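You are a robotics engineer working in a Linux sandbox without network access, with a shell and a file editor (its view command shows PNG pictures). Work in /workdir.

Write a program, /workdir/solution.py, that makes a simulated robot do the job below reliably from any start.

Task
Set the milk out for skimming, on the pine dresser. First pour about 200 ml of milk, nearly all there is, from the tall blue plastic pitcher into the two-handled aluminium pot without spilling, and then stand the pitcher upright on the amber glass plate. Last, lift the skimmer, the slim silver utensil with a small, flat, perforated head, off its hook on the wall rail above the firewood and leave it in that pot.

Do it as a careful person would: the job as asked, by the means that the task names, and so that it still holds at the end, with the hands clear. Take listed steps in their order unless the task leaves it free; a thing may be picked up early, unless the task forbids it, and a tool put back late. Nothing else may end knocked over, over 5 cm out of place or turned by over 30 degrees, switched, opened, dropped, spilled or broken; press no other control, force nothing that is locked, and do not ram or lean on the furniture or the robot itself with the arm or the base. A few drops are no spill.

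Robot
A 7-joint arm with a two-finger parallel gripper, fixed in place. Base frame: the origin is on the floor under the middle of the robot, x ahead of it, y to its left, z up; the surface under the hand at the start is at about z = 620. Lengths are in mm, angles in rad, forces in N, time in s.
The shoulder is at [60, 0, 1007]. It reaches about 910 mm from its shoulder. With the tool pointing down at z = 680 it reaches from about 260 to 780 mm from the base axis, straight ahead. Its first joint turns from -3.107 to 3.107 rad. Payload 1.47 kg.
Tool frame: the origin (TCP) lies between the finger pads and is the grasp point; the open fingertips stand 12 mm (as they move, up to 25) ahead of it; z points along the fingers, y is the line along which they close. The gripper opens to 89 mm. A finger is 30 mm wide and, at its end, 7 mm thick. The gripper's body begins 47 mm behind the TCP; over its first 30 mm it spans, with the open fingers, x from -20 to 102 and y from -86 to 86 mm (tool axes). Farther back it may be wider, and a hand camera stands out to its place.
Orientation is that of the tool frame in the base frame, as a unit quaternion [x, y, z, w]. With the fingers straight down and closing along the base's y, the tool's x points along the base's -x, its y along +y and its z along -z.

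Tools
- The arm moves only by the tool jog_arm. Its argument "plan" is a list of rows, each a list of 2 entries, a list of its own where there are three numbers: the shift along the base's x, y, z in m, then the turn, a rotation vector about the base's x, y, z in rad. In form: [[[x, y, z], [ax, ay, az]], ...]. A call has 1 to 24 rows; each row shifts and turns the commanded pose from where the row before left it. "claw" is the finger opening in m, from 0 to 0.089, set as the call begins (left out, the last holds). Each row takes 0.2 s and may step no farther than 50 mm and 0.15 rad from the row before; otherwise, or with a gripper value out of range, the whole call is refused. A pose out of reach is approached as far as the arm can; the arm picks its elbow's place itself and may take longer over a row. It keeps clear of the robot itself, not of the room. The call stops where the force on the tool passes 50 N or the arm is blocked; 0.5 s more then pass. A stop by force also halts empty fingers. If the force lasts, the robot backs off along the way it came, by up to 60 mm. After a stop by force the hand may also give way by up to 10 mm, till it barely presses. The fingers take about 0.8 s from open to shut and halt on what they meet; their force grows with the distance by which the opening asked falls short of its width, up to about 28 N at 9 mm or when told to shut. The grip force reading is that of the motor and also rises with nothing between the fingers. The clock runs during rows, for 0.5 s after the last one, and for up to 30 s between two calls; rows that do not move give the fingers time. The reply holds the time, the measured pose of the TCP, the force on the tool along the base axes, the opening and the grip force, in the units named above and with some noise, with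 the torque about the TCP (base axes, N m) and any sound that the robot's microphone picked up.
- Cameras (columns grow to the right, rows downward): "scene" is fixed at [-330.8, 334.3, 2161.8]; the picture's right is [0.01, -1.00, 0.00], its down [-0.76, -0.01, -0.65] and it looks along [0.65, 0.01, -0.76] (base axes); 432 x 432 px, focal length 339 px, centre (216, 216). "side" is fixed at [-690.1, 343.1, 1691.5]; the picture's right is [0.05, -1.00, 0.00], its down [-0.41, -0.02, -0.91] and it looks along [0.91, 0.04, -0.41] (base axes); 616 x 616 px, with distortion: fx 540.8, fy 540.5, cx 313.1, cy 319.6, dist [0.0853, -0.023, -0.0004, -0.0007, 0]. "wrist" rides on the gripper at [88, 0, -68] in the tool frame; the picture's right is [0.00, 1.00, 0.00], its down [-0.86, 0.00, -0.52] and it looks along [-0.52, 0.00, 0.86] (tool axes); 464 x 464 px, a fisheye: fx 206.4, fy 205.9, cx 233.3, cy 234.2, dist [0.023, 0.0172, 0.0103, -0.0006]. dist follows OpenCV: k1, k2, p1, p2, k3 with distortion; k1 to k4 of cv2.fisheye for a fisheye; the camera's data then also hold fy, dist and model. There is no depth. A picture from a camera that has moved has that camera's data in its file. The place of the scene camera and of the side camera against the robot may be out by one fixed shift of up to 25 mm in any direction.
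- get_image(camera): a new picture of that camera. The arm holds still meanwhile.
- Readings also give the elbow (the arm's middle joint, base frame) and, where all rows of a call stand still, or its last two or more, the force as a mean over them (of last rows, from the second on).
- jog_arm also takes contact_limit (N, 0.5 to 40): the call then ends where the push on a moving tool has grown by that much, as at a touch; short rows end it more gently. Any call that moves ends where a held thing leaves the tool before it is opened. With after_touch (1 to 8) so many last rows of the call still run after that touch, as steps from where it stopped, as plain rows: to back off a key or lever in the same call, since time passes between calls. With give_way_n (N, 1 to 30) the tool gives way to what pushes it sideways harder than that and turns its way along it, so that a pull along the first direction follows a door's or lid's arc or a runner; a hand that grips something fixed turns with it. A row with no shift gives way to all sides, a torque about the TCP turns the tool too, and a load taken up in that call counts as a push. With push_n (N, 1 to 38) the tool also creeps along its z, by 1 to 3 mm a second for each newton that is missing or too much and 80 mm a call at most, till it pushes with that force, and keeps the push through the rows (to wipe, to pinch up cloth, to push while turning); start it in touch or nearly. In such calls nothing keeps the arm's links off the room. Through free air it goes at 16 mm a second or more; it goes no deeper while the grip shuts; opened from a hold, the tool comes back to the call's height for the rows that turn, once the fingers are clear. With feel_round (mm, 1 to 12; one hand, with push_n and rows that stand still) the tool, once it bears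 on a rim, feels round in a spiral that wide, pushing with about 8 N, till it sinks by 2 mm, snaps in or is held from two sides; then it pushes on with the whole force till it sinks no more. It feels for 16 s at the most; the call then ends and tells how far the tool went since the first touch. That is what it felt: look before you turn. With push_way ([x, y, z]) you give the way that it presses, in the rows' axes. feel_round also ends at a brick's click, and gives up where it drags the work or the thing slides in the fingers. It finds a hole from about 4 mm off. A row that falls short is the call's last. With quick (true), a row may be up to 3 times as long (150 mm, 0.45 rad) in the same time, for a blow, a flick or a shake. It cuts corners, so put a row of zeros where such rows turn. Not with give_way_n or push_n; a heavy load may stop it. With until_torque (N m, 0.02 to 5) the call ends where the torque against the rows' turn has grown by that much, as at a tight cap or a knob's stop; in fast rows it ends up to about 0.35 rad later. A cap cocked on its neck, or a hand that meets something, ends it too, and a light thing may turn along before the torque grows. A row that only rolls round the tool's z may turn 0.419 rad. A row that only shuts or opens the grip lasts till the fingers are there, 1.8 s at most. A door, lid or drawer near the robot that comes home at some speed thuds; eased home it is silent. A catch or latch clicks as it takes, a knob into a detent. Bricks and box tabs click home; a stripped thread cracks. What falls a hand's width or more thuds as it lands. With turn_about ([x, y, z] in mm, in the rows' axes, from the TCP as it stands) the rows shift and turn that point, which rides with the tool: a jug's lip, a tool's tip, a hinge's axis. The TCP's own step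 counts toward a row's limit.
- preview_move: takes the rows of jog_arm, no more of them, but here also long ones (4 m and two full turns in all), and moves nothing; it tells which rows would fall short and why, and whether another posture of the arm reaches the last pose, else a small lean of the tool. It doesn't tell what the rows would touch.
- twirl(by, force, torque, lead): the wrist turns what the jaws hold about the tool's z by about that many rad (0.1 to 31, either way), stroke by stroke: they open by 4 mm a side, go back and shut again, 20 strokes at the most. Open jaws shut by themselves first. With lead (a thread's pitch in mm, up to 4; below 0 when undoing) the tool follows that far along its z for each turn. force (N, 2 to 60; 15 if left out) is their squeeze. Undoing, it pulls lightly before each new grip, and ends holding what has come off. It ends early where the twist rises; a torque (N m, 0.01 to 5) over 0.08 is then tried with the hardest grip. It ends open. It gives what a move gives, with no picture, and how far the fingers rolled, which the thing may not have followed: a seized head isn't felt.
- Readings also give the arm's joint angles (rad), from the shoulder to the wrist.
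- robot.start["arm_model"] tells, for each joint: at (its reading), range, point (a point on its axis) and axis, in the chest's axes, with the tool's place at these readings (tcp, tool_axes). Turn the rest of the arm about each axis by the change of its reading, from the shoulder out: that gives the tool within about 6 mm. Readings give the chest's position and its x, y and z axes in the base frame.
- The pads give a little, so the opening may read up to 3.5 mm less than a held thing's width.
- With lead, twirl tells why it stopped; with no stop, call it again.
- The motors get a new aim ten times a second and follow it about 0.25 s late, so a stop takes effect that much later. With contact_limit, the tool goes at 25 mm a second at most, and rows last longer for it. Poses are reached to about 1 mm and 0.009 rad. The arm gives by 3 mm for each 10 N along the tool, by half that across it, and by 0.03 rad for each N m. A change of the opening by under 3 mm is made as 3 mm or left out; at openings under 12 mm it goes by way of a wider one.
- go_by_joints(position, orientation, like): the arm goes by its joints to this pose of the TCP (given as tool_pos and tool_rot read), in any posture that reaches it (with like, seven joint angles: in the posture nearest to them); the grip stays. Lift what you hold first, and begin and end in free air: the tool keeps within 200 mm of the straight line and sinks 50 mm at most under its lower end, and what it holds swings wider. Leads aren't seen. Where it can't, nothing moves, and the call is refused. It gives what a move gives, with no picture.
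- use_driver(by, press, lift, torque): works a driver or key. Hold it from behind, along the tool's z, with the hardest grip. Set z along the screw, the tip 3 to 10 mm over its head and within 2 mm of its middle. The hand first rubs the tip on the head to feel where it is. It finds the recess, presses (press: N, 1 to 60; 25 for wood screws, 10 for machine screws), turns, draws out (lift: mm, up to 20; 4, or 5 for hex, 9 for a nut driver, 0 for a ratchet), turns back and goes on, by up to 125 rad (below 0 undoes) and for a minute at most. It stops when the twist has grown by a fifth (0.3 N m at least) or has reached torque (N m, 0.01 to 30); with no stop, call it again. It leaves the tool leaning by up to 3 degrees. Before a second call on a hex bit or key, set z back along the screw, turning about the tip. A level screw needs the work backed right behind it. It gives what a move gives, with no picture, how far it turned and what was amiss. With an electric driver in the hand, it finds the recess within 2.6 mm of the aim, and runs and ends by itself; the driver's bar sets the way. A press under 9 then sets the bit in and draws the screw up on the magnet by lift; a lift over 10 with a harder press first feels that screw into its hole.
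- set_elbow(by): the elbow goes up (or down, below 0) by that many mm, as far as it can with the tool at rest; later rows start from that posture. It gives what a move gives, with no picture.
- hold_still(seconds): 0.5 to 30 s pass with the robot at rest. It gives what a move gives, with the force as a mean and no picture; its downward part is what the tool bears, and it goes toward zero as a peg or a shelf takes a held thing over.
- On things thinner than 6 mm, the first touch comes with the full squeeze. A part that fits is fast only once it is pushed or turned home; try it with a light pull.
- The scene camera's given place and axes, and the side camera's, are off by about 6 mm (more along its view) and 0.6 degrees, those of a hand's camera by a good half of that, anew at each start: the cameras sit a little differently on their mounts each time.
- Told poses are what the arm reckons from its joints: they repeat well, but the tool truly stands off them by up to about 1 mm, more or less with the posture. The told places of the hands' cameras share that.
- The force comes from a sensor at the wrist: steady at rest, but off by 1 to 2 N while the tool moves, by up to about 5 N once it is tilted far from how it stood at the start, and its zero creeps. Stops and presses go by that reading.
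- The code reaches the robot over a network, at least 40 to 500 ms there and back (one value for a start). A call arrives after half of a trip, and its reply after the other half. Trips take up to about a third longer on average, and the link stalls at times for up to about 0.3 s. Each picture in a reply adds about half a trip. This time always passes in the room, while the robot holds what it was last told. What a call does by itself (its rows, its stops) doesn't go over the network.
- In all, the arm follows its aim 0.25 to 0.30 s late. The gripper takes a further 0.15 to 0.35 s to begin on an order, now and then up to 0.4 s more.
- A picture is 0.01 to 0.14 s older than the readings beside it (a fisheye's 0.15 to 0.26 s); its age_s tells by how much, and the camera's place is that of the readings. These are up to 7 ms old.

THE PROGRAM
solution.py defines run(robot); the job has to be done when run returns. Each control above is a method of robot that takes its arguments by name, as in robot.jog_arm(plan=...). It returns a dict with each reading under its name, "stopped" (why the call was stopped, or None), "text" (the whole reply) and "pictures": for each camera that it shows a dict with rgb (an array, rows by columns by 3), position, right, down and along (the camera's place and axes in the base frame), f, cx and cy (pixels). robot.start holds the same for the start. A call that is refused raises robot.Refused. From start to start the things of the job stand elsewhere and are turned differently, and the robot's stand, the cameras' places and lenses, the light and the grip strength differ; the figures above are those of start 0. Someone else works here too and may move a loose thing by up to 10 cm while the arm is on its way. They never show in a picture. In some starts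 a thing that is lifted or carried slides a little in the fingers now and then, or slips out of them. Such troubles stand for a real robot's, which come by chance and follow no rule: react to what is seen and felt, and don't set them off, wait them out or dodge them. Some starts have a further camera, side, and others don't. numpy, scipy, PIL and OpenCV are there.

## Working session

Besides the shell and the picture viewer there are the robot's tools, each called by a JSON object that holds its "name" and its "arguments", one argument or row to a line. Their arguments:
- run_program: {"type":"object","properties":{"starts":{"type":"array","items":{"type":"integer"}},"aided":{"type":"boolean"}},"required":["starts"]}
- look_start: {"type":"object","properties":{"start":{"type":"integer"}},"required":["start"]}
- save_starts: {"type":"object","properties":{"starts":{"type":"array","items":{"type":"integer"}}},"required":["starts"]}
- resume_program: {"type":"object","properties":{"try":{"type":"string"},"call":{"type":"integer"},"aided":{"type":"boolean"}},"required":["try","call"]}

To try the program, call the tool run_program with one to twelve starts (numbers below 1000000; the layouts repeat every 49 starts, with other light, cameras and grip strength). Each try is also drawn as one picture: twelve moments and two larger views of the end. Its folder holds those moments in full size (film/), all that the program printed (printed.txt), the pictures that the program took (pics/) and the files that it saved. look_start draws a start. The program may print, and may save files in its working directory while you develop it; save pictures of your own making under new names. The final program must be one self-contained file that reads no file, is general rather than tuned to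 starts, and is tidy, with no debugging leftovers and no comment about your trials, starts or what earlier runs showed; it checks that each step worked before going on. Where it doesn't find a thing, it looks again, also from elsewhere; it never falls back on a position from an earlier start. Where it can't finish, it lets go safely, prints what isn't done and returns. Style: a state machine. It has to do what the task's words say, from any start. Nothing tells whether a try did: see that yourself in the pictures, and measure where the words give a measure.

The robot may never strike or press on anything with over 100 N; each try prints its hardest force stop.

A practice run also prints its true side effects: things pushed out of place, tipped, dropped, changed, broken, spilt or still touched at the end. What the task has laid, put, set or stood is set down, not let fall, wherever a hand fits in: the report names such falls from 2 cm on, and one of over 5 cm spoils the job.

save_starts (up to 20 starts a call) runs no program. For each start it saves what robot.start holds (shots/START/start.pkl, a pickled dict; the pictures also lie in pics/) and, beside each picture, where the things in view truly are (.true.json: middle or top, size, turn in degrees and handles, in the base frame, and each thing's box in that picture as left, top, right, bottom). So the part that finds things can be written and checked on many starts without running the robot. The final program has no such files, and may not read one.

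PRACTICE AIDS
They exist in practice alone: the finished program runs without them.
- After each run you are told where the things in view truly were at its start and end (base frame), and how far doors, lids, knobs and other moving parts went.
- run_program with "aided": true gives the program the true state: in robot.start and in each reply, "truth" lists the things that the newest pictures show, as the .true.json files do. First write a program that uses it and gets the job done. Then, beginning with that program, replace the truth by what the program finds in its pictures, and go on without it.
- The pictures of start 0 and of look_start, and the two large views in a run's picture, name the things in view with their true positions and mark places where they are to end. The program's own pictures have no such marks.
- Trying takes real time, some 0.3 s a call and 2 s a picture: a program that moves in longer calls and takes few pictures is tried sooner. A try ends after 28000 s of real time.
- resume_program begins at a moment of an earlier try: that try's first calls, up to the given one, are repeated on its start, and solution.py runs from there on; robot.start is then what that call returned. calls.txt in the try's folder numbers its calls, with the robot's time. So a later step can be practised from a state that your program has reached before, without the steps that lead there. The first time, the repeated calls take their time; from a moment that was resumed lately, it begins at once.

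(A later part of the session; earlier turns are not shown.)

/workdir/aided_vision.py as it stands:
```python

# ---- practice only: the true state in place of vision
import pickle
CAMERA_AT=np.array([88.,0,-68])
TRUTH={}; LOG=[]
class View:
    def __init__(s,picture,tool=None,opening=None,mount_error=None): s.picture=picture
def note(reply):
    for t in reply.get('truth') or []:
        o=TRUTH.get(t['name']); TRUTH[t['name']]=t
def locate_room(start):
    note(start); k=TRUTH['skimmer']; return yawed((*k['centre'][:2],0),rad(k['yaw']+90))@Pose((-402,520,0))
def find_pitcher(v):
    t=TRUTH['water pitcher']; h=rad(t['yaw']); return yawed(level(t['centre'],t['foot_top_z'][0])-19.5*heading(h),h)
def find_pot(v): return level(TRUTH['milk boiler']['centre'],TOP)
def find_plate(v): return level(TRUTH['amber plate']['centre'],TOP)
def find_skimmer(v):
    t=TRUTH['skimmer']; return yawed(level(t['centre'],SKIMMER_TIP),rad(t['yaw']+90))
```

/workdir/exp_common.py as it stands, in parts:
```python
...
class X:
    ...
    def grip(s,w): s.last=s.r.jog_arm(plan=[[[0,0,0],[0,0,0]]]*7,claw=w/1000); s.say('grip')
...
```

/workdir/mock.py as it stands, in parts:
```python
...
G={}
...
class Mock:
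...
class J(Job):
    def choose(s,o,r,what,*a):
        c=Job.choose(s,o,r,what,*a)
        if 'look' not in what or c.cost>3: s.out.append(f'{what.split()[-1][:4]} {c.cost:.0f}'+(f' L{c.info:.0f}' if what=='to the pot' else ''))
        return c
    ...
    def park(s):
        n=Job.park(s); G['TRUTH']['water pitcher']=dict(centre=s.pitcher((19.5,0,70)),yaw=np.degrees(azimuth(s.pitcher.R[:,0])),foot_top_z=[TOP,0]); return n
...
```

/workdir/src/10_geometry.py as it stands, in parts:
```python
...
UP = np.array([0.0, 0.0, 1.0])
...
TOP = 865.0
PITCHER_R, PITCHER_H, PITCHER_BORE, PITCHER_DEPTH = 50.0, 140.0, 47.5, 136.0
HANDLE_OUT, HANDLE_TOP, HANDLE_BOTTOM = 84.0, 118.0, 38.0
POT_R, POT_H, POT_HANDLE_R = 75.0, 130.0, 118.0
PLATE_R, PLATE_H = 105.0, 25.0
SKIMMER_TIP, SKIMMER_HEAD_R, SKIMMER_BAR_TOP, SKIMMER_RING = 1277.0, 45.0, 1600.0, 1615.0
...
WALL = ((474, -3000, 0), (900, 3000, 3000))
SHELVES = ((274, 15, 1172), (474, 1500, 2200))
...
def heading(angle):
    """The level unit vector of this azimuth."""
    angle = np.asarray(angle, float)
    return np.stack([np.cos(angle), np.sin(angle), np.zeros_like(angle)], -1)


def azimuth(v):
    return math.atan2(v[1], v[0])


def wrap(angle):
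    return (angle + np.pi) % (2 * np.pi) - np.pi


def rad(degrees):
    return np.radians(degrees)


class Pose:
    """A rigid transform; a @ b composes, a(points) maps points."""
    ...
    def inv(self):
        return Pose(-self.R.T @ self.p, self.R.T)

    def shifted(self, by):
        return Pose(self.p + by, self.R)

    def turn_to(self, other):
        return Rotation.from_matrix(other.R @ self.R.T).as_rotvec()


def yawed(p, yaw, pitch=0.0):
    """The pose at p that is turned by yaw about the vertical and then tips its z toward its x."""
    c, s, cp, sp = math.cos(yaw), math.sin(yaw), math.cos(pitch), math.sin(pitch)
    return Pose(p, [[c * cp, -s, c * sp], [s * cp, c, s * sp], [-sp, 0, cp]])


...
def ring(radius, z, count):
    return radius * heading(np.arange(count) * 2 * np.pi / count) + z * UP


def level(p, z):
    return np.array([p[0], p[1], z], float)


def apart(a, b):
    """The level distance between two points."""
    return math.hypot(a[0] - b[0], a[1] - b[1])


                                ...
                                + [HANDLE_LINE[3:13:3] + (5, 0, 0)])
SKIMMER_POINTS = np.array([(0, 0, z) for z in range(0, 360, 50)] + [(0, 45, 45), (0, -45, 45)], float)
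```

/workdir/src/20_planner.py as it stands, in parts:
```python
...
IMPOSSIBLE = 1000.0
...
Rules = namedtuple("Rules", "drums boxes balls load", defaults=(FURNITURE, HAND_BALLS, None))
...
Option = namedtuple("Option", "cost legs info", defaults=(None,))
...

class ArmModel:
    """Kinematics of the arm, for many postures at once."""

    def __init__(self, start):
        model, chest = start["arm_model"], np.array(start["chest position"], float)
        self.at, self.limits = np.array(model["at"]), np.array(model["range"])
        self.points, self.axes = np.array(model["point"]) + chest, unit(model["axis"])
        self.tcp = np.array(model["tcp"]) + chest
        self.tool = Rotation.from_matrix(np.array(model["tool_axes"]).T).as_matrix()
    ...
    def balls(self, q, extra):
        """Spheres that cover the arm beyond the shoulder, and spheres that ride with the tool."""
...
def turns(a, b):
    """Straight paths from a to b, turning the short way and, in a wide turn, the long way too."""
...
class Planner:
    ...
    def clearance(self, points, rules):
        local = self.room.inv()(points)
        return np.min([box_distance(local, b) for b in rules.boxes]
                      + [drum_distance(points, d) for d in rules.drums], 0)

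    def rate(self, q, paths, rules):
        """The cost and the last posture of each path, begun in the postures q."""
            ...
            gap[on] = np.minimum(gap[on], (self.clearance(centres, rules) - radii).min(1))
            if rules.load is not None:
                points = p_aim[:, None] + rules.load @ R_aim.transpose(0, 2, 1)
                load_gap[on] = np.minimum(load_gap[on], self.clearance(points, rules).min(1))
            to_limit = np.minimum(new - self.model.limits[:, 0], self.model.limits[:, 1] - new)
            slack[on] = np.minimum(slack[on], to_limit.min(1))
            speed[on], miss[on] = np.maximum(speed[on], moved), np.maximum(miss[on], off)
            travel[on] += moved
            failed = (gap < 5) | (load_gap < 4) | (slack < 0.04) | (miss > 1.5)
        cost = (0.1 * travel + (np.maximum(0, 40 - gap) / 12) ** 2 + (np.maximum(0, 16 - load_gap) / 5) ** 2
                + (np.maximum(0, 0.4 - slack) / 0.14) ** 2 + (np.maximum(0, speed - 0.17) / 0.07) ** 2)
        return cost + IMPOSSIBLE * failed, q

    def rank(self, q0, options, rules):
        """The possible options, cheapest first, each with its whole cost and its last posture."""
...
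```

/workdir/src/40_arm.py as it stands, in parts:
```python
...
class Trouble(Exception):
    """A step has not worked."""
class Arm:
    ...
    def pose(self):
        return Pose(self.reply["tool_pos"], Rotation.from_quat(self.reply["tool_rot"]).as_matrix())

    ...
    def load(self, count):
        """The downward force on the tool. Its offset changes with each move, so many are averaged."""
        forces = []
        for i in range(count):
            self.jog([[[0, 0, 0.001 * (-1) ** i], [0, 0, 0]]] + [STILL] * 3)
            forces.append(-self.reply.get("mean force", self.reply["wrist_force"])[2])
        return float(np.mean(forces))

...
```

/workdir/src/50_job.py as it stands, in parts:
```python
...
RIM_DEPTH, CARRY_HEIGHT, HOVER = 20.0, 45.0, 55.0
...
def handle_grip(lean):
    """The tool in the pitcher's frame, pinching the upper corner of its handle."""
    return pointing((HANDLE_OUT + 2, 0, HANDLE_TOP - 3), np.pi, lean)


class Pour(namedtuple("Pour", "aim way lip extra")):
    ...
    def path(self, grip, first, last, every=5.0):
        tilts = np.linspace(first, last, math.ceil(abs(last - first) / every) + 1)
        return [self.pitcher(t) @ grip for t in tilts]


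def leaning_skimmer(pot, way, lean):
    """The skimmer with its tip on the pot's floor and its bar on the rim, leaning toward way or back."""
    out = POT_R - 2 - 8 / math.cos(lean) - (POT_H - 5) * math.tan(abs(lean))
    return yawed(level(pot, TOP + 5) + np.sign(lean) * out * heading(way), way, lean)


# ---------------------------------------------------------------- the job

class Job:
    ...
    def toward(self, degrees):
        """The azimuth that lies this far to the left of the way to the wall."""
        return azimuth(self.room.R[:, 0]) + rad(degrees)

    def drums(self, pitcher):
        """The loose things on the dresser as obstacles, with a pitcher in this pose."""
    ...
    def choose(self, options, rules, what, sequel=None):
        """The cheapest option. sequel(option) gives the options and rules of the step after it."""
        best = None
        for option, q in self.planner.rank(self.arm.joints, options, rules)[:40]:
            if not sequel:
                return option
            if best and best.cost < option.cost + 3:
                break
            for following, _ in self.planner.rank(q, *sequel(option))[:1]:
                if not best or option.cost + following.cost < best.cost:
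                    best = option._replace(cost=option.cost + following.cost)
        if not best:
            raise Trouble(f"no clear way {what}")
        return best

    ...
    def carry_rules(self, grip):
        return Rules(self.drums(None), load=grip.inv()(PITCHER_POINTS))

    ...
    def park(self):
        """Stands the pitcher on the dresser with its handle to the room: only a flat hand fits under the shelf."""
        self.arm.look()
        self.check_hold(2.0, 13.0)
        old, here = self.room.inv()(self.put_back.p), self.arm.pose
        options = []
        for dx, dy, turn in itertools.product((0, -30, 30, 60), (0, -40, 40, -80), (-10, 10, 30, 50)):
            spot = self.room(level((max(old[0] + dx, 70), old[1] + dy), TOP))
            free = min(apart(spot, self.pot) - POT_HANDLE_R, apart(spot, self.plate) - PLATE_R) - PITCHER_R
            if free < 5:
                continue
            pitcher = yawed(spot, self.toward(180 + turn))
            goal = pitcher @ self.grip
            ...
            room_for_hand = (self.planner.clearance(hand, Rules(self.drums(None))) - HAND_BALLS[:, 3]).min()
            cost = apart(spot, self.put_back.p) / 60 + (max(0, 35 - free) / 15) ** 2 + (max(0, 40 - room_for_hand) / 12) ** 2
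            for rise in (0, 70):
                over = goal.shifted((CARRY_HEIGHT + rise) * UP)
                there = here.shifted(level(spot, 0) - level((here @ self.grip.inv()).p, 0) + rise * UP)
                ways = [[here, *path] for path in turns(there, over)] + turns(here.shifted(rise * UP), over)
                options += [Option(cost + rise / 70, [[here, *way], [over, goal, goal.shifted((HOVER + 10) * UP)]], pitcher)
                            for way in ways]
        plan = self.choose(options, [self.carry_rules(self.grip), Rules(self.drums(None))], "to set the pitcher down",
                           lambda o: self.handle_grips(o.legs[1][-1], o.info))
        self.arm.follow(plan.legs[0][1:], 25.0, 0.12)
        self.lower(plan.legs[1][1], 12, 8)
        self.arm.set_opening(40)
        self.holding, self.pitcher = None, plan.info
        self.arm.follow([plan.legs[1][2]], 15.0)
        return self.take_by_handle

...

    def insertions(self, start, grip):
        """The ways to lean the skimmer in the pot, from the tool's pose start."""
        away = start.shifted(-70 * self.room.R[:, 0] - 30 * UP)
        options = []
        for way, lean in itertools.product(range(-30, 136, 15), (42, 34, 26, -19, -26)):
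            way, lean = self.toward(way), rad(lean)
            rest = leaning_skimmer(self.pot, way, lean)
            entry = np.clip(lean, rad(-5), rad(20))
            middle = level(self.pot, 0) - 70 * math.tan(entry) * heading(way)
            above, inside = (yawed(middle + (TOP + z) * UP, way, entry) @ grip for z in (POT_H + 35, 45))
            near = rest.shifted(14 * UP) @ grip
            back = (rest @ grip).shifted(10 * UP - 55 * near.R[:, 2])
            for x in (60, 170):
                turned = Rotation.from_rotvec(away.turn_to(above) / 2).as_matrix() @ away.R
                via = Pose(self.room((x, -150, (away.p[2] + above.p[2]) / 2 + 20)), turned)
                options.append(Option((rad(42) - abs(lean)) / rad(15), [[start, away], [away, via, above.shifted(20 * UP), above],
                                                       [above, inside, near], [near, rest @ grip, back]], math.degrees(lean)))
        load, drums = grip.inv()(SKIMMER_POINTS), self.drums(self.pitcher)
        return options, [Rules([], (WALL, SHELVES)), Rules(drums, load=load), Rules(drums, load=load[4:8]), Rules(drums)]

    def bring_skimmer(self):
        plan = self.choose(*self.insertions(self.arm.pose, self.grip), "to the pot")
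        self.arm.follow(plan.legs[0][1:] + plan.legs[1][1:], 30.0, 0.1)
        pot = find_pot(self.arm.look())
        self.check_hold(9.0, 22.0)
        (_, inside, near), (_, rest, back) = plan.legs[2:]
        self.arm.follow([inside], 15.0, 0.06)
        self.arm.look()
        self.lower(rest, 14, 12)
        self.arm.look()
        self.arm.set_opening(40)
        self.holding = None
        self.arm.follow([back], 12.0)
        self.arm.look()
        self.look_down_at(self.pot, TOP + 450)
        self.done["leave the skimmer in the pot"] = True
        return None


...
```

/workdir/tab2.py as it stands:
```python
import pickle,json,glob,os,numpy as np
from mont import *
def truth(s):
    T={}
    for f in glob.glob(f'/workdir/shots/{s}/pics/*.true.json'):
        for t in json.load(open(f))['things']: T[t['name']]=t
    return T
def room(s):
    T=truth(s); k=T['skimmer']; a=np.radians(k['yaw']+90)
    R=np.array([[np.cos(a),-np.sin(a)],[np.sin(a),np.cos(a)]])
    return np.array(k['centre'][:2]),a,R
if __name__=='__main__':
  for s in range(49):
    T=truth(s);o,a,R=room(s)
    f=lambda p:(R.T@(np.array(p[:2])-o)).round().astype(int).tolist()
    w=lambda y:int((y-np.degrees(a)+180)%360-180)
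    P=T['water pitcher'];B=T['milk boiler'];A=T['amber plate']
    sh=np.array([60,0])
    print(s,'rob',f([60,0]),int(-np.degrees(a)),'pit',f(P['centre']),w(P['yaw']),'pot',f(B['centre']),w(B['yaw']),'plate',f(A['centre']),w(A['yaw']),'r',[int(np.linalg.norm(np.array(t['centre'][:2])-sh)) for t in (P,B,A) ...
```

```bash
cd /workdir && cat > t3.py <<'E'
from mock import *
for n in (1,28,3,2,8,39,14,29,45,4,13,46):
    r=Mock(n); G['TRUTH'].clear(); room=locate_room(r.start); I=room.inv()
    P=find_pitcher(0)
    print(n,'sh',I(r.m.shoulder).round()[:2],'pit',I(P.p).round()[:2],'pot',I(find_pot(0)).round()[:2],'plate',I(find_plate(0)).round()[:2],'potyaw',round(G['TRUTH']['milk boiler']['yaw']-np.degrees(azimuth(room.R[:,0]))),
      'd pit-pot %.0f pit-plate %.0f'%(apart(P.p,find_pot(0)),apart(P.p,find_plate(0))))
E
OMP_NUM_THREADS=1 python t3.py
```

```text
1 sh [-214. -190.] pit [123. 453.] pot [160. 131.] plate [354. 400.] potyaw 47 d pit-pot 325 pit-plate 237
28 sh [-231. -147.] pit [ 76. 387.] pot [127. 152.] plate [347. 307.] potyaw 88 d pit-pot 240 pit-plate 282
3 sh [-214. -190.] pit [ 43. 427.] pot [218. 166.] plate [311. 407.] potyaw -173 d pit-pot 315 pit-plate 269
2 sh [-264. -140.] pit [ 94. 468.] pot [224. 112.] plate [325. 391.] potyaw 58 d pit-pot 379 pit-plate 243
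8 sh [-214.  -90.] pit [115. 409.] pot [234.  84.] plate [326. 415.] potyaw -15 d pit-pot 346 pit-plate 211
39 sh [-231.  -97.] pit [ 84. 432.] pot [240.  96.] plate [326. 416.] potyaw 32 d pit-pot 370 pit-plate 242
14 sh [-214.  -90.] pit [ 54. 308.] pot [232.  67.] plate [363. 359.] potyaw -165 d pit-pot 300 pit-plate 313
29 sh [-214. -140.] pit [112. 326.] pot [251. 113.] plate [293. 380.] potyaw -140 d pit-pot 254 pit-plate 189
45 sh [-214.  -90.] pit [ 79. 391.] pot [246. 105.] plate [362. 398.] potyaw 142 d pit-pot 331 pit-plate 283
4 sh [-214. -140.] pit [ 80. 379.] pot [235.  77.] plate [294. 349.] potyaw -151 d pit-pot 340 pit-plate 216
13 sh [-231. -147.] pit [ 79. 375.] pot [241. 150.] plate [363. 380.] potyaw 177 d pit-pot 279 pit-plate 285
46 sh [-231. -147.] pit [117. 365.] pot [212. 130.] plate [309. 367.] potyaw -13 d pit-pot 254 pit-plate 192
```

```bash
cd /workdir && cat > t4.py <<'E'
from mock import *
import collections
for n in (1,28,3):
    r=Mock(n); G['TRUTH'].clear(); j=J(r); j.out=[]
    st=j.find_room
    while st.__name__!='park': st=st()
    I=j.room.inv(); P=I@j.arm.pose@j.grip.inv()
    print(n,'pitcher',P.p.round(),'handle az',np.degrees(azimuth(P.R[:,0])).round(),'tcp',(I@j.arm.pose).p.round(),'cam az',np.degrees(azimuth((I@j.arm.pose).R[:,0])).round(),'q',j.arm.joints,'around',np.degrees(azimuth(j.grip.p)))
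    def ch(o,rules,what,seq=None):
        rk=j.planner.rank(j.arm.joints,o,rules); print(len(o),len(rk),[round(x.cost,1) for x,_ in rk[:5]])
        c,q=j.planner.rate(np.tile(j.arm.joints,(len(o),1)),[x.legs[0] for x in o],rules[0]); print('leg0 ok',(c<1000).sum()); print(q[:12])
        raise Trouble('x')
    j.choose=ch
    try: j.park()
    except Trouble: pass
E
OMP_NUM_THREADS=1 python t4.py
```

```text
1 pitcher [209. 315. 912.] handle az -45.0 tcp [ 169.  338. 1032.] cam az 60.0 q [ 0.31  0.63  0.95  1.29 -0.54  1.26  0.17] around -165.00000000000003
512 0 []
leg0 ok 0
[[ 0.97  0.98  0.7   0.54 -0.62  1.53  0.26]
 [ 0.97  0.98  0.7   0.54 -0.62  1.53  0.26]
 [ 0.52  0.68  0.8   1.12 -0.6   1.35  0.68]
 [ 0.93  1.16  0.81  0.03 -0.59  1.89 -1.29]
 [ 0.99  0.94  0.69  0.4  -0.62  1.67  0.2 ]
 [ 0.99  0.94  0.69  0.4  -0.62  1.67  0.2 ]
 [ 0.98  0.98  0.51  0.22 -0.62  1.82  0.78]
 [ 0.67  0.88  0.84  0.52 -0.5   1.72 -0.71]
 [ 0.97  0.98  0.7   0.54 -0.62  1.53  0.26]
 [ 0.97  0.98  0.7   0.54 -0.62  1.53  0.26]
 [ 0.67  0.77  0.71  0.92 -0.64  1.45  0.88]
 [ 0.81  1.08  0.74  0.28 -0.46  1.8  -1.26]]
28 pitcher [ 14. 317. 912.] handle az 0.0 tcp [ -33.  317. 1032.] cam az 90.0 q [ 0.44  0.09 -0.06  1.75  0.01  1.3  -0.41] around 180.0
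384 1 [np.float64(18.9)]
leg0 ok 5
[[ 0.05  0.59  0.26  1.05 -0.15  1.51 -3.07]
 [ 0.45  0.48 -0.24  1.23  0.11  1.45  0.46]
 [ 0.13  0.52  0.12  1.15 -0.06  1.47 -3.11]
 [ 0.44  0.15 -0.1   1.68  0.01  1.32  0.02]
 [ 0.14  0.81  0.25  0.47 -0.18  1.87 -3.1 ]
 [ 0.28  0.87 -0.36  0.37  0.29  1.92  2.4 ]
 [ 0.15  0.63  0.14  0.77 -0.08  1.74 -3.11]
 [ 0.44  0.22 -0.13  1.39  0.03  1.54  0.35]
 [ 0.45  0.52 -0.25  1.17  0.12  1.47  0.52]
 [ 0.08  0.63  0.27  0.99 -0.16  1.54 -3.06]
 [ 0.44  0.17 -0.1   1.65  0.02  1.32  0.04]
 [ 0.15  0.52  0.13  1.16 -0.07  1.47 -3.09]]
3 pitcher [151. 350. 912.] handle az -15.0 tcp [ 104.  350. 1032.] cam az 90.0 q [-1.58 -0.77  2.13  1.03  0.63  1.62 -0.82] around -165.0
512 3 [np.float64(6.9), np.float64(6.9), np.float64(7.9)]
leg0 ok 3
[[-1.83 -1.02  2.43  0.35  0.62  1.84 -0.1 ]
 [-1.85 -1.01  2.58  0.36  0.49  1.82 -0.97]
 [-1.61 -0.83  2.1   0.94  0.69  1.67 -0.42]
 [-1.97 -0.95  2.7   0.46  0.37  1.77 -2.36]
 [-1.81 -0.92  2.34  0.46  0.64  1.88 -0.58]
 [-1.81 -0.92  2.34  0.46  0.64  1.88 -0.58]
 [-1.92 -0.88  2.31  0.43  0.66  1.94 -0.58]
 [-1.92 -0.88  2.32  0.42  0.65  1.94 -0.78]
 [-1.81 -0.98  2.5   0.42  0.53  1.8  -0.2 ]
 [-1.85 -1.02  2.51  0.34  0.55  1.84 -0.88]
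 [-1.64 -0.86  2.1   0.87  0.72  1.69 -0.32]
 [-1.98 -1.    2.65  0.36  0.43  1.82 -2.28]]
```

```bash
cd /workdir && python - <<'E'
p='/workdir/src/20_planner.py'; s=open(p).read()
s=s.replace('''            failed = (gap < 5) | (load_gap < 4) | (slack < 0.04) | (miss > 1.5)
        cost = (0.1 * travel + (np.maximum(0, 40 - gap) / 12) ** 2 + (np.maximum(0, 16 - load_gap) / 5) ** 2
                + (np.maximum(0, 0.4 - slack) / 0.14) ** 2 + (np.maximum(0, speed - 0.17) / 0.07) ** 2)
        return cost + IMPOSSIBLE * failed, q
''','''            failed = (nearness(gap, load_gap) >= IMPOSSIBLE) | (slack < 0.04) | (miss > 1.5)
        cost = (0.1 * travel + nearness(gap, load_gap)
                + (np.maximum(0, 0.4 - slack) / 0.14) ** 2 + (np.maximum(0, speed - 0.17) / 0.07) ** 2)
        return cost + IMPOSSIBLE * failed, q

    def crowding(self, poses, rules):
        """The cost of having the hand and its load in each of these poses, whatever the arm does."""
        p, R = np.array([pose.p for pose in poses])[:, None], np.array([pose.R.T for pose in poses])
        gap = (self.clearance(p + rules.balls[:, :3] @ R, rules) - rules.balls[:, 3]).min(1)
        return nearness(gap, np.inf if rules.load is None else self.clearance(p + rules.load @ R, rules).min(1))
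''')
s=s.replace('''class ArmModel:''','''def nearness(gap, load_gap):
    """The cost of passing obstacles at these distances with the robot and with its load."""
    return ((np.maximum(0, 40 - gap) / 12) ** 2 + (np.maximum(0, 16 - load_gap) / 5) ** 2
            + IMPOSSIBLE * ((gap < 5) | (load_gap < 4)))


class ArmModel:''')
open(p,'w').write(s)

p='/workdir/src/10_geometry.py'; s=open(p).read()
a=s.index("SKIMMER_POINTS ="); 
s=s[:a]+'''SKIMMER_POINTS = np.concatenate([ring(SKIMMER_HEAD_R, 0, 8)[:, [2, 0, 1]] + SKIMMER_HEAD_R * UP,
                                 np.arange(120, 360, 38)[:, None] * UP])
'''
open(p,'w').write(s)

p='/workdir/src/50_job.py'; s=open(p).read()
a=s.index("def leaning_skimmer"); b=s.index("# ---------------------------------------------------------------- the job")
s=s[:a]+'''def leaning_skimmer(pot, way, lean, spin):
    """The skimmer's poses over the pot, in it, and on its floor with the bar leaning on the rim toward way."""
    turned = yawed((0, 0, 0), way, lean) @ yawed((0, 0, 0), spin) @ Pose(-SKIMMER_HEAD_R * UP)
    face = abs(turned.R[2, 0])
    height = POT_FLOOR + SKIMMER_HEAD_R * math.sqrt(1 - face ** 2) + 4 * face
    out = POT_R - 2 - 9 / math.cos(lean) - (POT_H - height) * math.tan(lean)
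    return [turned.shifted(level(pot, TOP + height + up) + r * heading(way))
            for r, up in ((min(out, 5), POT_H + 25), (min(out, 5), 40), (out, 14), (out, 0))]


'''+s[b:]
a=s.index("    def insertions("); b=s.index("    def bring_skimmer(")
s=s[:a]+'''    def insertions(self, start, grip):
        """The ways to lean the skimmer in the pot, from the tool's pose start."""
        bare = Rules(self.drums(self.pitcher))
        loaded = bare._replace(load=grip.inv()(SKIMMER_POINTS))
        costs, paths = [], []
        for facing, spin, lean in itertools.product(range(-30, 121, 15), range(-135, 181, 45), (42, 34, 27, 20)):
            costs.append((42 - lean) / 14 + 1.5 * abs(math.sin(rad(spin))))
            paths.append([p @ grip for p in leaning_skimmer(self.pot, self.toward(facing - spin), rad(lean), rad(spin))])
        crowding = sum(self.planner.crowding([path[k] for path in paths], rules)
                       for k, rules in ((0, loaded), (2, loaded), (3, bare)))
        away, options = start.shifted(-70 * self.room.R[:, 0] - 30 * UP), []
        for i in np.argsort(crowding + costs)[:50]:
            above, inside, near, rest = paths[i]
            back = rest.shifted(10 * UP - 55 * rest.R[:, 2])
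            turned = Rotation.from_rotvec(away.turn_to(above) / 2).as_matrix() @ away.R
            for x in (60, 170):
                via = Pose(self.room((x, -150, (away.p[2] + above.p[2]) / 2 + 20)), turned)
                options.append(Option(costs[i], [[start, away], [away, via, above.shifted(20 * UP), above],
                                                 [above, inside, near], [near, rest, back]], rest @ grip.inv()))
        return options, [Rules([], (WALL, SHELVES)), loaded, loaded, bare]

'''+s[b:]
a=s.index("        old, here = self.room.inv()(self.put_back.p)"); b=s.index("        plan = self.choose(options, [self.carry_rules(self.grip), Rules(self.drums(None))], \"to set")
s=s[:a]+'''        here, bare, places = self.arm.pose, Rules(self.drums(None)), []
        for x, y, turn in itertools.product(range(70, 221, 25), range(70, 461, 26), (-10, 10, 30, 50)):
            pitcher = yawed(self.room((x, y, TOP)), self.toward(180 + turn))
            free = min(apart(pitcher.p, self.pot) - POT_HANDLE_R, apart(pitcher.p, self.plate) - PLATE_R) - PITCHER_R
            reach = apart((pitcher @ self.grip).p, self.model.shoulder)
            if free > 5:
                places.append(((max(0, 40 - free) / 15) ** 2 + (max(0, reach - 590) / 40) ** 2, pitcher))
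        crowding = sum(self.planner.crowding([pitcher @ grip for _, pitcher in places], bare)
                       for grip in (self.grip, handle_grip(rad(62))))
        options = []
        for i in np.argsort(crowding + [cost for cost, _ in places])[:40]:
            cost, pitcher = places[i]
            goal = pitcher @ self.grip
            for rise in (0, 70):
                over = goal.shifted((CARRY_HEIGHT + rise) * UP)
                there = here.shifted(level(pitcher.p - (here @ self.grip.inv()).p, rise))
                options += [Option(cost + rise / 70, [[here, *way], [over, goal, goal.shifted((HOVER + 10) * UP)]], pitcher)
                            for way in turns(there, over) + turns(here.shifted(rise * UP), over)]
'''+s[b:]
s=s.replace("[:40]:\n            if not sequel","[:30]:\n            if not sequel")
open(p,'w').write(s)
p='/workdir/src/10_geometry.py'; s=open(p).read()
s=s.replace("POT_R, POT_H, POT_HANDLE_R = 75.0, 130.0, 118.0","POT_R, POT_H, POT_FLOOR, POT_HANDLE_R = 75.0, 130.0, 4.0, 118.0")
open(p,'w').write(s)
p='/workdir/mock.py'; s=open(p).read()
s=s.replace("f' L{c.info:.0f}' if","f' L{np.degrees(np.arccos(c.info.R[2,2])):.0f} way{np.degrees(wrap(azimuth(c.info.R[:,2])-s.toward(0))):.0f} face{np.degrees(wrap(azimuth(c.info.R[:,0])-s.toward(0))):.0f}' if")
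open(p,'w').write(s)
E
export OMP_NUM_THREADS=1; (python mock.py 1 28 3 2 8 39 0 12 > m1.txt 2>&1 & python mock.py 14 29 45 4 13 46 27 22 > m2.txt 2>&1; wait); sort -n m1.txt m2.txt | cut -c1-200
```

```text
0 pour 5 lean0 pour 1 down 7 hand 9 plat 4 skim 26 [h184 l104] pot 16 L34 way90 face90 31s
1 pour 8 lean12 pour 3 down 17 hand 12 plat 3 skim 14 [h242 l120] pot 1 L42 way90 face90 7s
2 pour 7 lean12 pour 2 down 3 hand 3 plat 1 skim 31 [h185 l96] pot 20 L34 way105 face55 33s
3 pour 6 lean0 pour 2 down 6 hand 3 plat 1 skim 13 [h255 l112] pot 4 L34 way135 face85 15s
4 pour 5 lean0 pour 2 down 3 hand 3 plat 1 skim 18 [h243 l112] pot 7 L34 way135 face85 27s
8 pour 5 lean0 pour 2 down 3 hand 3 plat 1 skim 21 [h208 l104] pot 11 L34 way135 face85 32s
12 pour 5 lean0 pour 1 down 4 hand 4 plat 1 skim 18 [h196 l104] pot 4 L34 way90 face90 33s
13 pour 6 lean0 pour 2 down 4 hand 3 plat 1 skim 12 [h232 l104] pot 3 L34 way120 face70 abov 5 16s
14 pour 6 lean0 pour 3 down 4 hand 3 plat 1 skim 21 [h208 l104] pot 11 L34 way150 face100 32s
22 pour 8 lean12 pour 3 down 3 hand 4 plat 1 skim 4 [h245 l96] pot 0 L42 way90 face90 6s
27 pour 10 lean0 pour 6 down 3 hand 3 plat 1 skim 18 [h196 l104] pot 4 L34 way90 face90 29s
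28 pour 5 lean0 pour 1 down 10 hand 3 plat 1 skim 8 [h220 l104] pot 1 L34 way60 face60 7s
29 pour 6 lean0 pour 3 down 4 hand 3 plat 1 skim 17 [h243 l112] pot 6 L34 way135 face85 abov 8 33s
39 pour 6 lean0 pour 2 down 3 hand 3 plat 1 skim 25 [h208 l104] pot 11 L34 way105 face55 abov 4 28s
45 pour 6 lean0 pour 3 down 4 hand 3 plat 1 skim 21 [h231 l112] pot 9 L34 way135 face85 abov 6 30s
46 pour 5 lean0 pour 1 down 4 hand 3 plat 1 skim 12 [h232 l104] pot 3 L34 way90 face40 30s
```

```bash
cd /workdir && df -h . | tail -1 && cat > dbg_tail.py <<'E'


# ---- practice only: logs every call and picture
import pickle, sys, time, traceback
_run = run
class _Proxy:
    def __init__(s, robot):
        s._r = robot; s.Refused = robot.Refused; s.start = robot.start; s.log = []; s.trace = []; s.last = robot.start; s.n = 0
        s.seen = {}
        s._pics(robot.start, 'start')
    def _pics(s, rep, tag):
        if 'note' in globals(): note(rep)
        for cam, pic in (rep.get('pictures') or {}).items():
            pic = dict(pic); pic['png'] = cv2.imencode('.png', pic.pop('rgb'))[1]
            s.log.append(dict(tag=tag, cam=cam, pic=pic, call=s.n, truth=rep.get('truth'), tool_pos=s.last['tool_pos'], tool_rot=s.last['tool_rot'],
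                              w=s.last['gripper_width'], q=s.last['joint angles']))
        for t in rep.get('truth') or []:
            o = s.seen.get(t['name']); s.seen[t['name']] = t
            if not o or np.abs(np.subtract(o['centre'], t['centre'])).max() > 1.5:
                s.trace.append(f"      truth {t['name']} {t['centre']} yaw {t['yaw']} tilt {t['tilt']} z {t['foot_top_z']}")
    def __getattr__(s, name):
        f = getattr(s._r, name)
        def call(**k):
            tags = [fr.name for fr in traceback.extract_stack()[:-1] if fr.name not in ('run', '<module>', 'jog', 'attempt', 'look', '_run')]
            tag = '/'.join(tags[-2:])
            rep = f(**k); s.n += 1
            if 'tool_pos' in rep: s.last = rep
            opt = {a: b for a, b in k.items() if a != 'plan'}
            s.trace.append(f"{s.n} t{rep.get('t', 0):.0f} {tag} {name[:3]}{len(k.get('plan', []))} {opt or ''} p{np.round(s.last['tool_pos'])} w{s.last['gripper_width']} g{s.last['grasp_force']} F{s.last.get('mean force', s.last['wrist_force'])} T{s.last['ft_torque']} {rep.get('stopped') or ''} {rep.get('sound') or ''}"
                           + (' ' + ' | '.join(l for l in rep['text'].split('\n') if any(x in l for x in ('sound', 'heard', 'short', 'left', 'slip', 'slid'))) if 'text' in rep else ''))
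            s._pics(rep, tag)
            return rep
        return call
def run(robot):
    P = _Proxy(robot); t0 = time.process_time()
    try:
        _run(P)
    except Exception:
        print(traceback.format_exc()[-700:])
    finally:
        print(f'calls {P.n} pics {len(P.log)} cpu {time.process_time() - t0:.0f} t {P.last["t"]}')
        pickle.dump(dict(log=P.log, start={k: v for k, v in robot.start.items() if k != 'pictures'}), open('log.pkl', 'wb'))
        open('trace.txt', 'w').write('\n'.join(P.trace) + '\n')
E
cat > build.sh <<'E'
#!/bin/bash
# build.sh aided | debug | final
cd /workdir
case $1 in
 aided) cat src/10_*.py src/20_*.py aided_vision.py src/40_*.py src/50_*.py dbg_tail.py > solution.py;;
 debug) cat src/*.py dbg_tail.py > solution.py;;
 final) cat src/*.py > solution.py;;
esac
python -c "import ast;ast.parse(open('/workdir/solution.py').read())" && wc -l solution.py
E
chmod +x build.sh; ./build.sh aided
```

```text
/dev/vda        252G  1.7G   80G   3% /
810 solution.py
```

{"name": "run_program", "arguments": {
  "starts": [19],
  "aided": true
}}

```text
start 19: the program ran to its end; ended at 12 s after 4 calls; force stops 0; side effects: none; picture: runs/008_start19/film.png
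truly, at the start (base frame, mm): water pitcher middle [356.0, 553.0, 935.0], turned 32.0 degrees; milk boiler middle [470.0, 290.0, 930.0], turned 177.0 degrees; amber plate middle [595.0, 539.0, 877.0], turned -100.0 degrees; skimmer middle [676.0, -330.0, 1453.0], turned -90.0 degrees; iron skillet middle [676.0, -130.0, 1454.0], turned -90.0 degrees; enamel mug middle [644.0, 283.0, 1239.0], turned -90.0 degrees
truly, at the end (base frame, mm): water pitcher middle [356.0, 553.0, 935.0], turned 32.0 degrees; milk boiler middle [470.0, 290.0, 930.0], turned 177.0 degrees; amber plate middle [595.0, 539.0, 877.0], turned -100.0 degrees; skimmer middle [676.0, -330.0, 1453.0], turned -90.0 degrees; enamel mug middle [644.0, 448.0, 1239.0], turned -91.0 degrees; enamel mug middle [646.0, 615.0, 1239.0], turned -90.0 degrees; open tin of beeswax middle [400.0, 733.0, 876.0], turned 90.0 degrees; enamel mug middle [644.0, 283.0, 1239.0], turned -90.0 degrees; enamel mug middle [644.0, 780.0, 1239.0], turned -89.0 degrees; felt polishing pad middle [546.0, 769.0, 876.0]
[[d.tolist(), w.tolist()] for d, w in zip(np.diff(p, axis=0) / 1000, spins)], **options)
           ~~~~~~~~^^^^^^^^^^^^^^^^^^^^^^^^^^^^^^^^^^^^^^^^^^^^^^^^^^^^^^^^^^^^^^^^^^^^^^^^^^^^^^^^^^^^^^^^^
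  File "solution.py", line 335, in jog
    self.reply = self.robot.jog_arm(plan=rows[i:i + 24], **options)
                 ~~~~~~~~~~~~~~~~~~^^^^^^^^^^^^^^^^^^^^^^^^^^^^^^^^
  File "solution.py", line 798, in call
    s._pics(rep, tag)
    ~~~~~~~^^^^^^^^^^
  File "solution.py", line 787, in _pics
    s.trace.append(f"      truth {t['name']} {t['centre']} yaw {t['yaw']} tilt {t['tilt']} z {t['foot_top_z']}")
                                                                ~^^^^^^^
KeyError: 'yaw'

calls 4 pics 4 cpu 0 t 11.4
```

```bash
cd /workdir && sed -i "s/yaw {t\['yaw'\]} tilt {t\['tilt'\]} z {t\['foot_top_z'\]}/yaw {t.get('yaw')} tilt {t.get('tilt')} z {t.get('foot_top_z')}/" dbg_tail.py && ./build.sh aided && cut -c1-200 runs/008_start19/trace.txt
```

```text
810 solution.py
      truth water pitcher [356.0, 553.0, 935.0] yaw 32.0 tilt 0 z [865.0, 1005.0]
      truth milk boiler [470.0, 290.0, 930.0] yaw 177.0 tilt 0 z [865.0, 995.0]
      truth amber plate [595.0, 539.0, 877.0] yaw -100.0 tilt 0 z [865.0, 890.0]
      truth skimmer [676.0, -330.0, 1453.0] yaw -90.0 tilt 0 z [1277.0, 1629.0]
      truth iron skillet [676.0, -130.0, 1454.0] yaw -90.0 tilt 0 z [1279.0, 1629.0]
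      truth enamel mug [644.0, 283.0, 1239.0] yaw -90.0 tilt 0 z [1200.0, 1278.0]
1 t6 travel/follow jog24 {'claw': 0.089} p[ 304.  298. 1203.] w88.8 g0.1 F[-2.1, 0.6, 2.1] T[-0.21, -0.01, -0.2]   
      truth enamel mug [644.0, 448.0, 1239.0] yaw -91.0 tilt 0 z [1200.0, 1278.0]
2 t8 travel/follow jog4 {'claw': 0.089} p[ 283.  449. 1190.] w88.8 g0.1 F[-1.3, 0.6, 1.6] T[-0.12, -0.04, -0.08]   
      truth enamel mug [644.0, 283.0, 1239.0] yaw -90.0 tilt 0 z [1200.0, 1278.0]
      truth enamel mug [646.0, 615.0, 1239.0] yaw -90.0 tilt 0 z [1200.0, 1278.0]
      truth open tin of beeswax [400.0, 733.0, 876.0] yaw 90.0 tilt 0 z [865.0, 887.0]
3 t0 _run_code/survey get0 {'camera': 'wrist'} p[ 283.  449. 1190.] w88.8 g0.1 F[-1.3, 0.6, 1.6] T[-0.12, -0.04, -0.08]   
      truth enamel mug [644.0, 448.0, 1239.0] yaw -91.0 tilt 0 z [1200.0, 1278.0]
      truth enamel mug [644.0, 283.0, 1239.0] yaw -90.0 tilt 0 z [1200.0, 1278.0]
      truth enamel mug [646.0, 615.0, 1239.0] yaw -90.0 tilt 0 z [1200.0, 1278.0]
4 t11 travel/follow jog7 {'claw': 0.089} p[ 322.  508. 1151.] w88.8 g0.1 F[-1.0, -0.3, 1.2] T[-0.05, -0.1, -0.06]   
      truth enamel mug [644.0, 448.0, 1239.0] yaw -91.0 tilt 0 z [1200.0, 1278.0]
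      truth enamel mug [646.0, 615.0, 1239.0] yaw -90.0 tilt 0 z [1200.0, 1278.0]
      truth enamel mug [644.0, 283.0, 1239.0] yaw -90.0 tilt 0 z [1200.0, 1278.0]
      truth enamel mug [644.0, 780.0, 1239.0] yaw -89.0 tilt 0 z [1200.0, 1278.0]
```

{"name": "run_program", "arguments": {
  "starts": [19],
  "aided": true
}}

```text
start 19: the program ran to its end; ended at 152 s after 73 calls; force stops 0; side effects: none; picture: runs/009_start19/film.png
truly, at the start (base frame, mm): water pitcher middle [356.0, 553.0, 935.0], turned 32.0 degrees; milk boiler middle [470.0, 290.0, 930.0], turned 177.0 degrees; amber plate middle [595.0, 539.0, 877.0], turned -100.0 degrees; skimmer middle [676.0, -330.0, 1453.0], turned -90.0 degrees; iron skillet middle [676.0, -130.0, 1454.0], turned -90.0 degrees; enamel mug middle [644.0, 283.0, 1239.0], turned -90.0 degrees
truly, at the end (base frame, mm): water pitcher middle [573.0, 532.0, 939.0], turned -165.0 degrees; milk boiler middle [470.0, 290.0, 930.0], turned 177.0 degrees; amber plate middle [595.0, 539.0, 877.0], turned -99.0 degrees; skimmer middle [443.0, 347.0, 993.0], turned 26.0 degrees; enamel mug middle [644.0, 283.0, 1239.0], turned -90.0 degrees; enamel mug middle [644.0, 448.0, 1239.0], turned -91.0 degrees; preserve jar middle [643.0, 393.0, 1550.0], turned -96.0 degrees; enamel mug middle [646.0, 615.0, 1239.0], turned -90.0 degrees; preserve jar middle [644.0, 279.0, 1575.0], turned -92.0 degrees
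truly, parts that move: dresser top drawer slides from 0 (shut) to 304 (open) mm: 0 at the start, 0 to 0 on the way, 0 at the end
calls 73 pics 28 cpu 7 t 151.5
```

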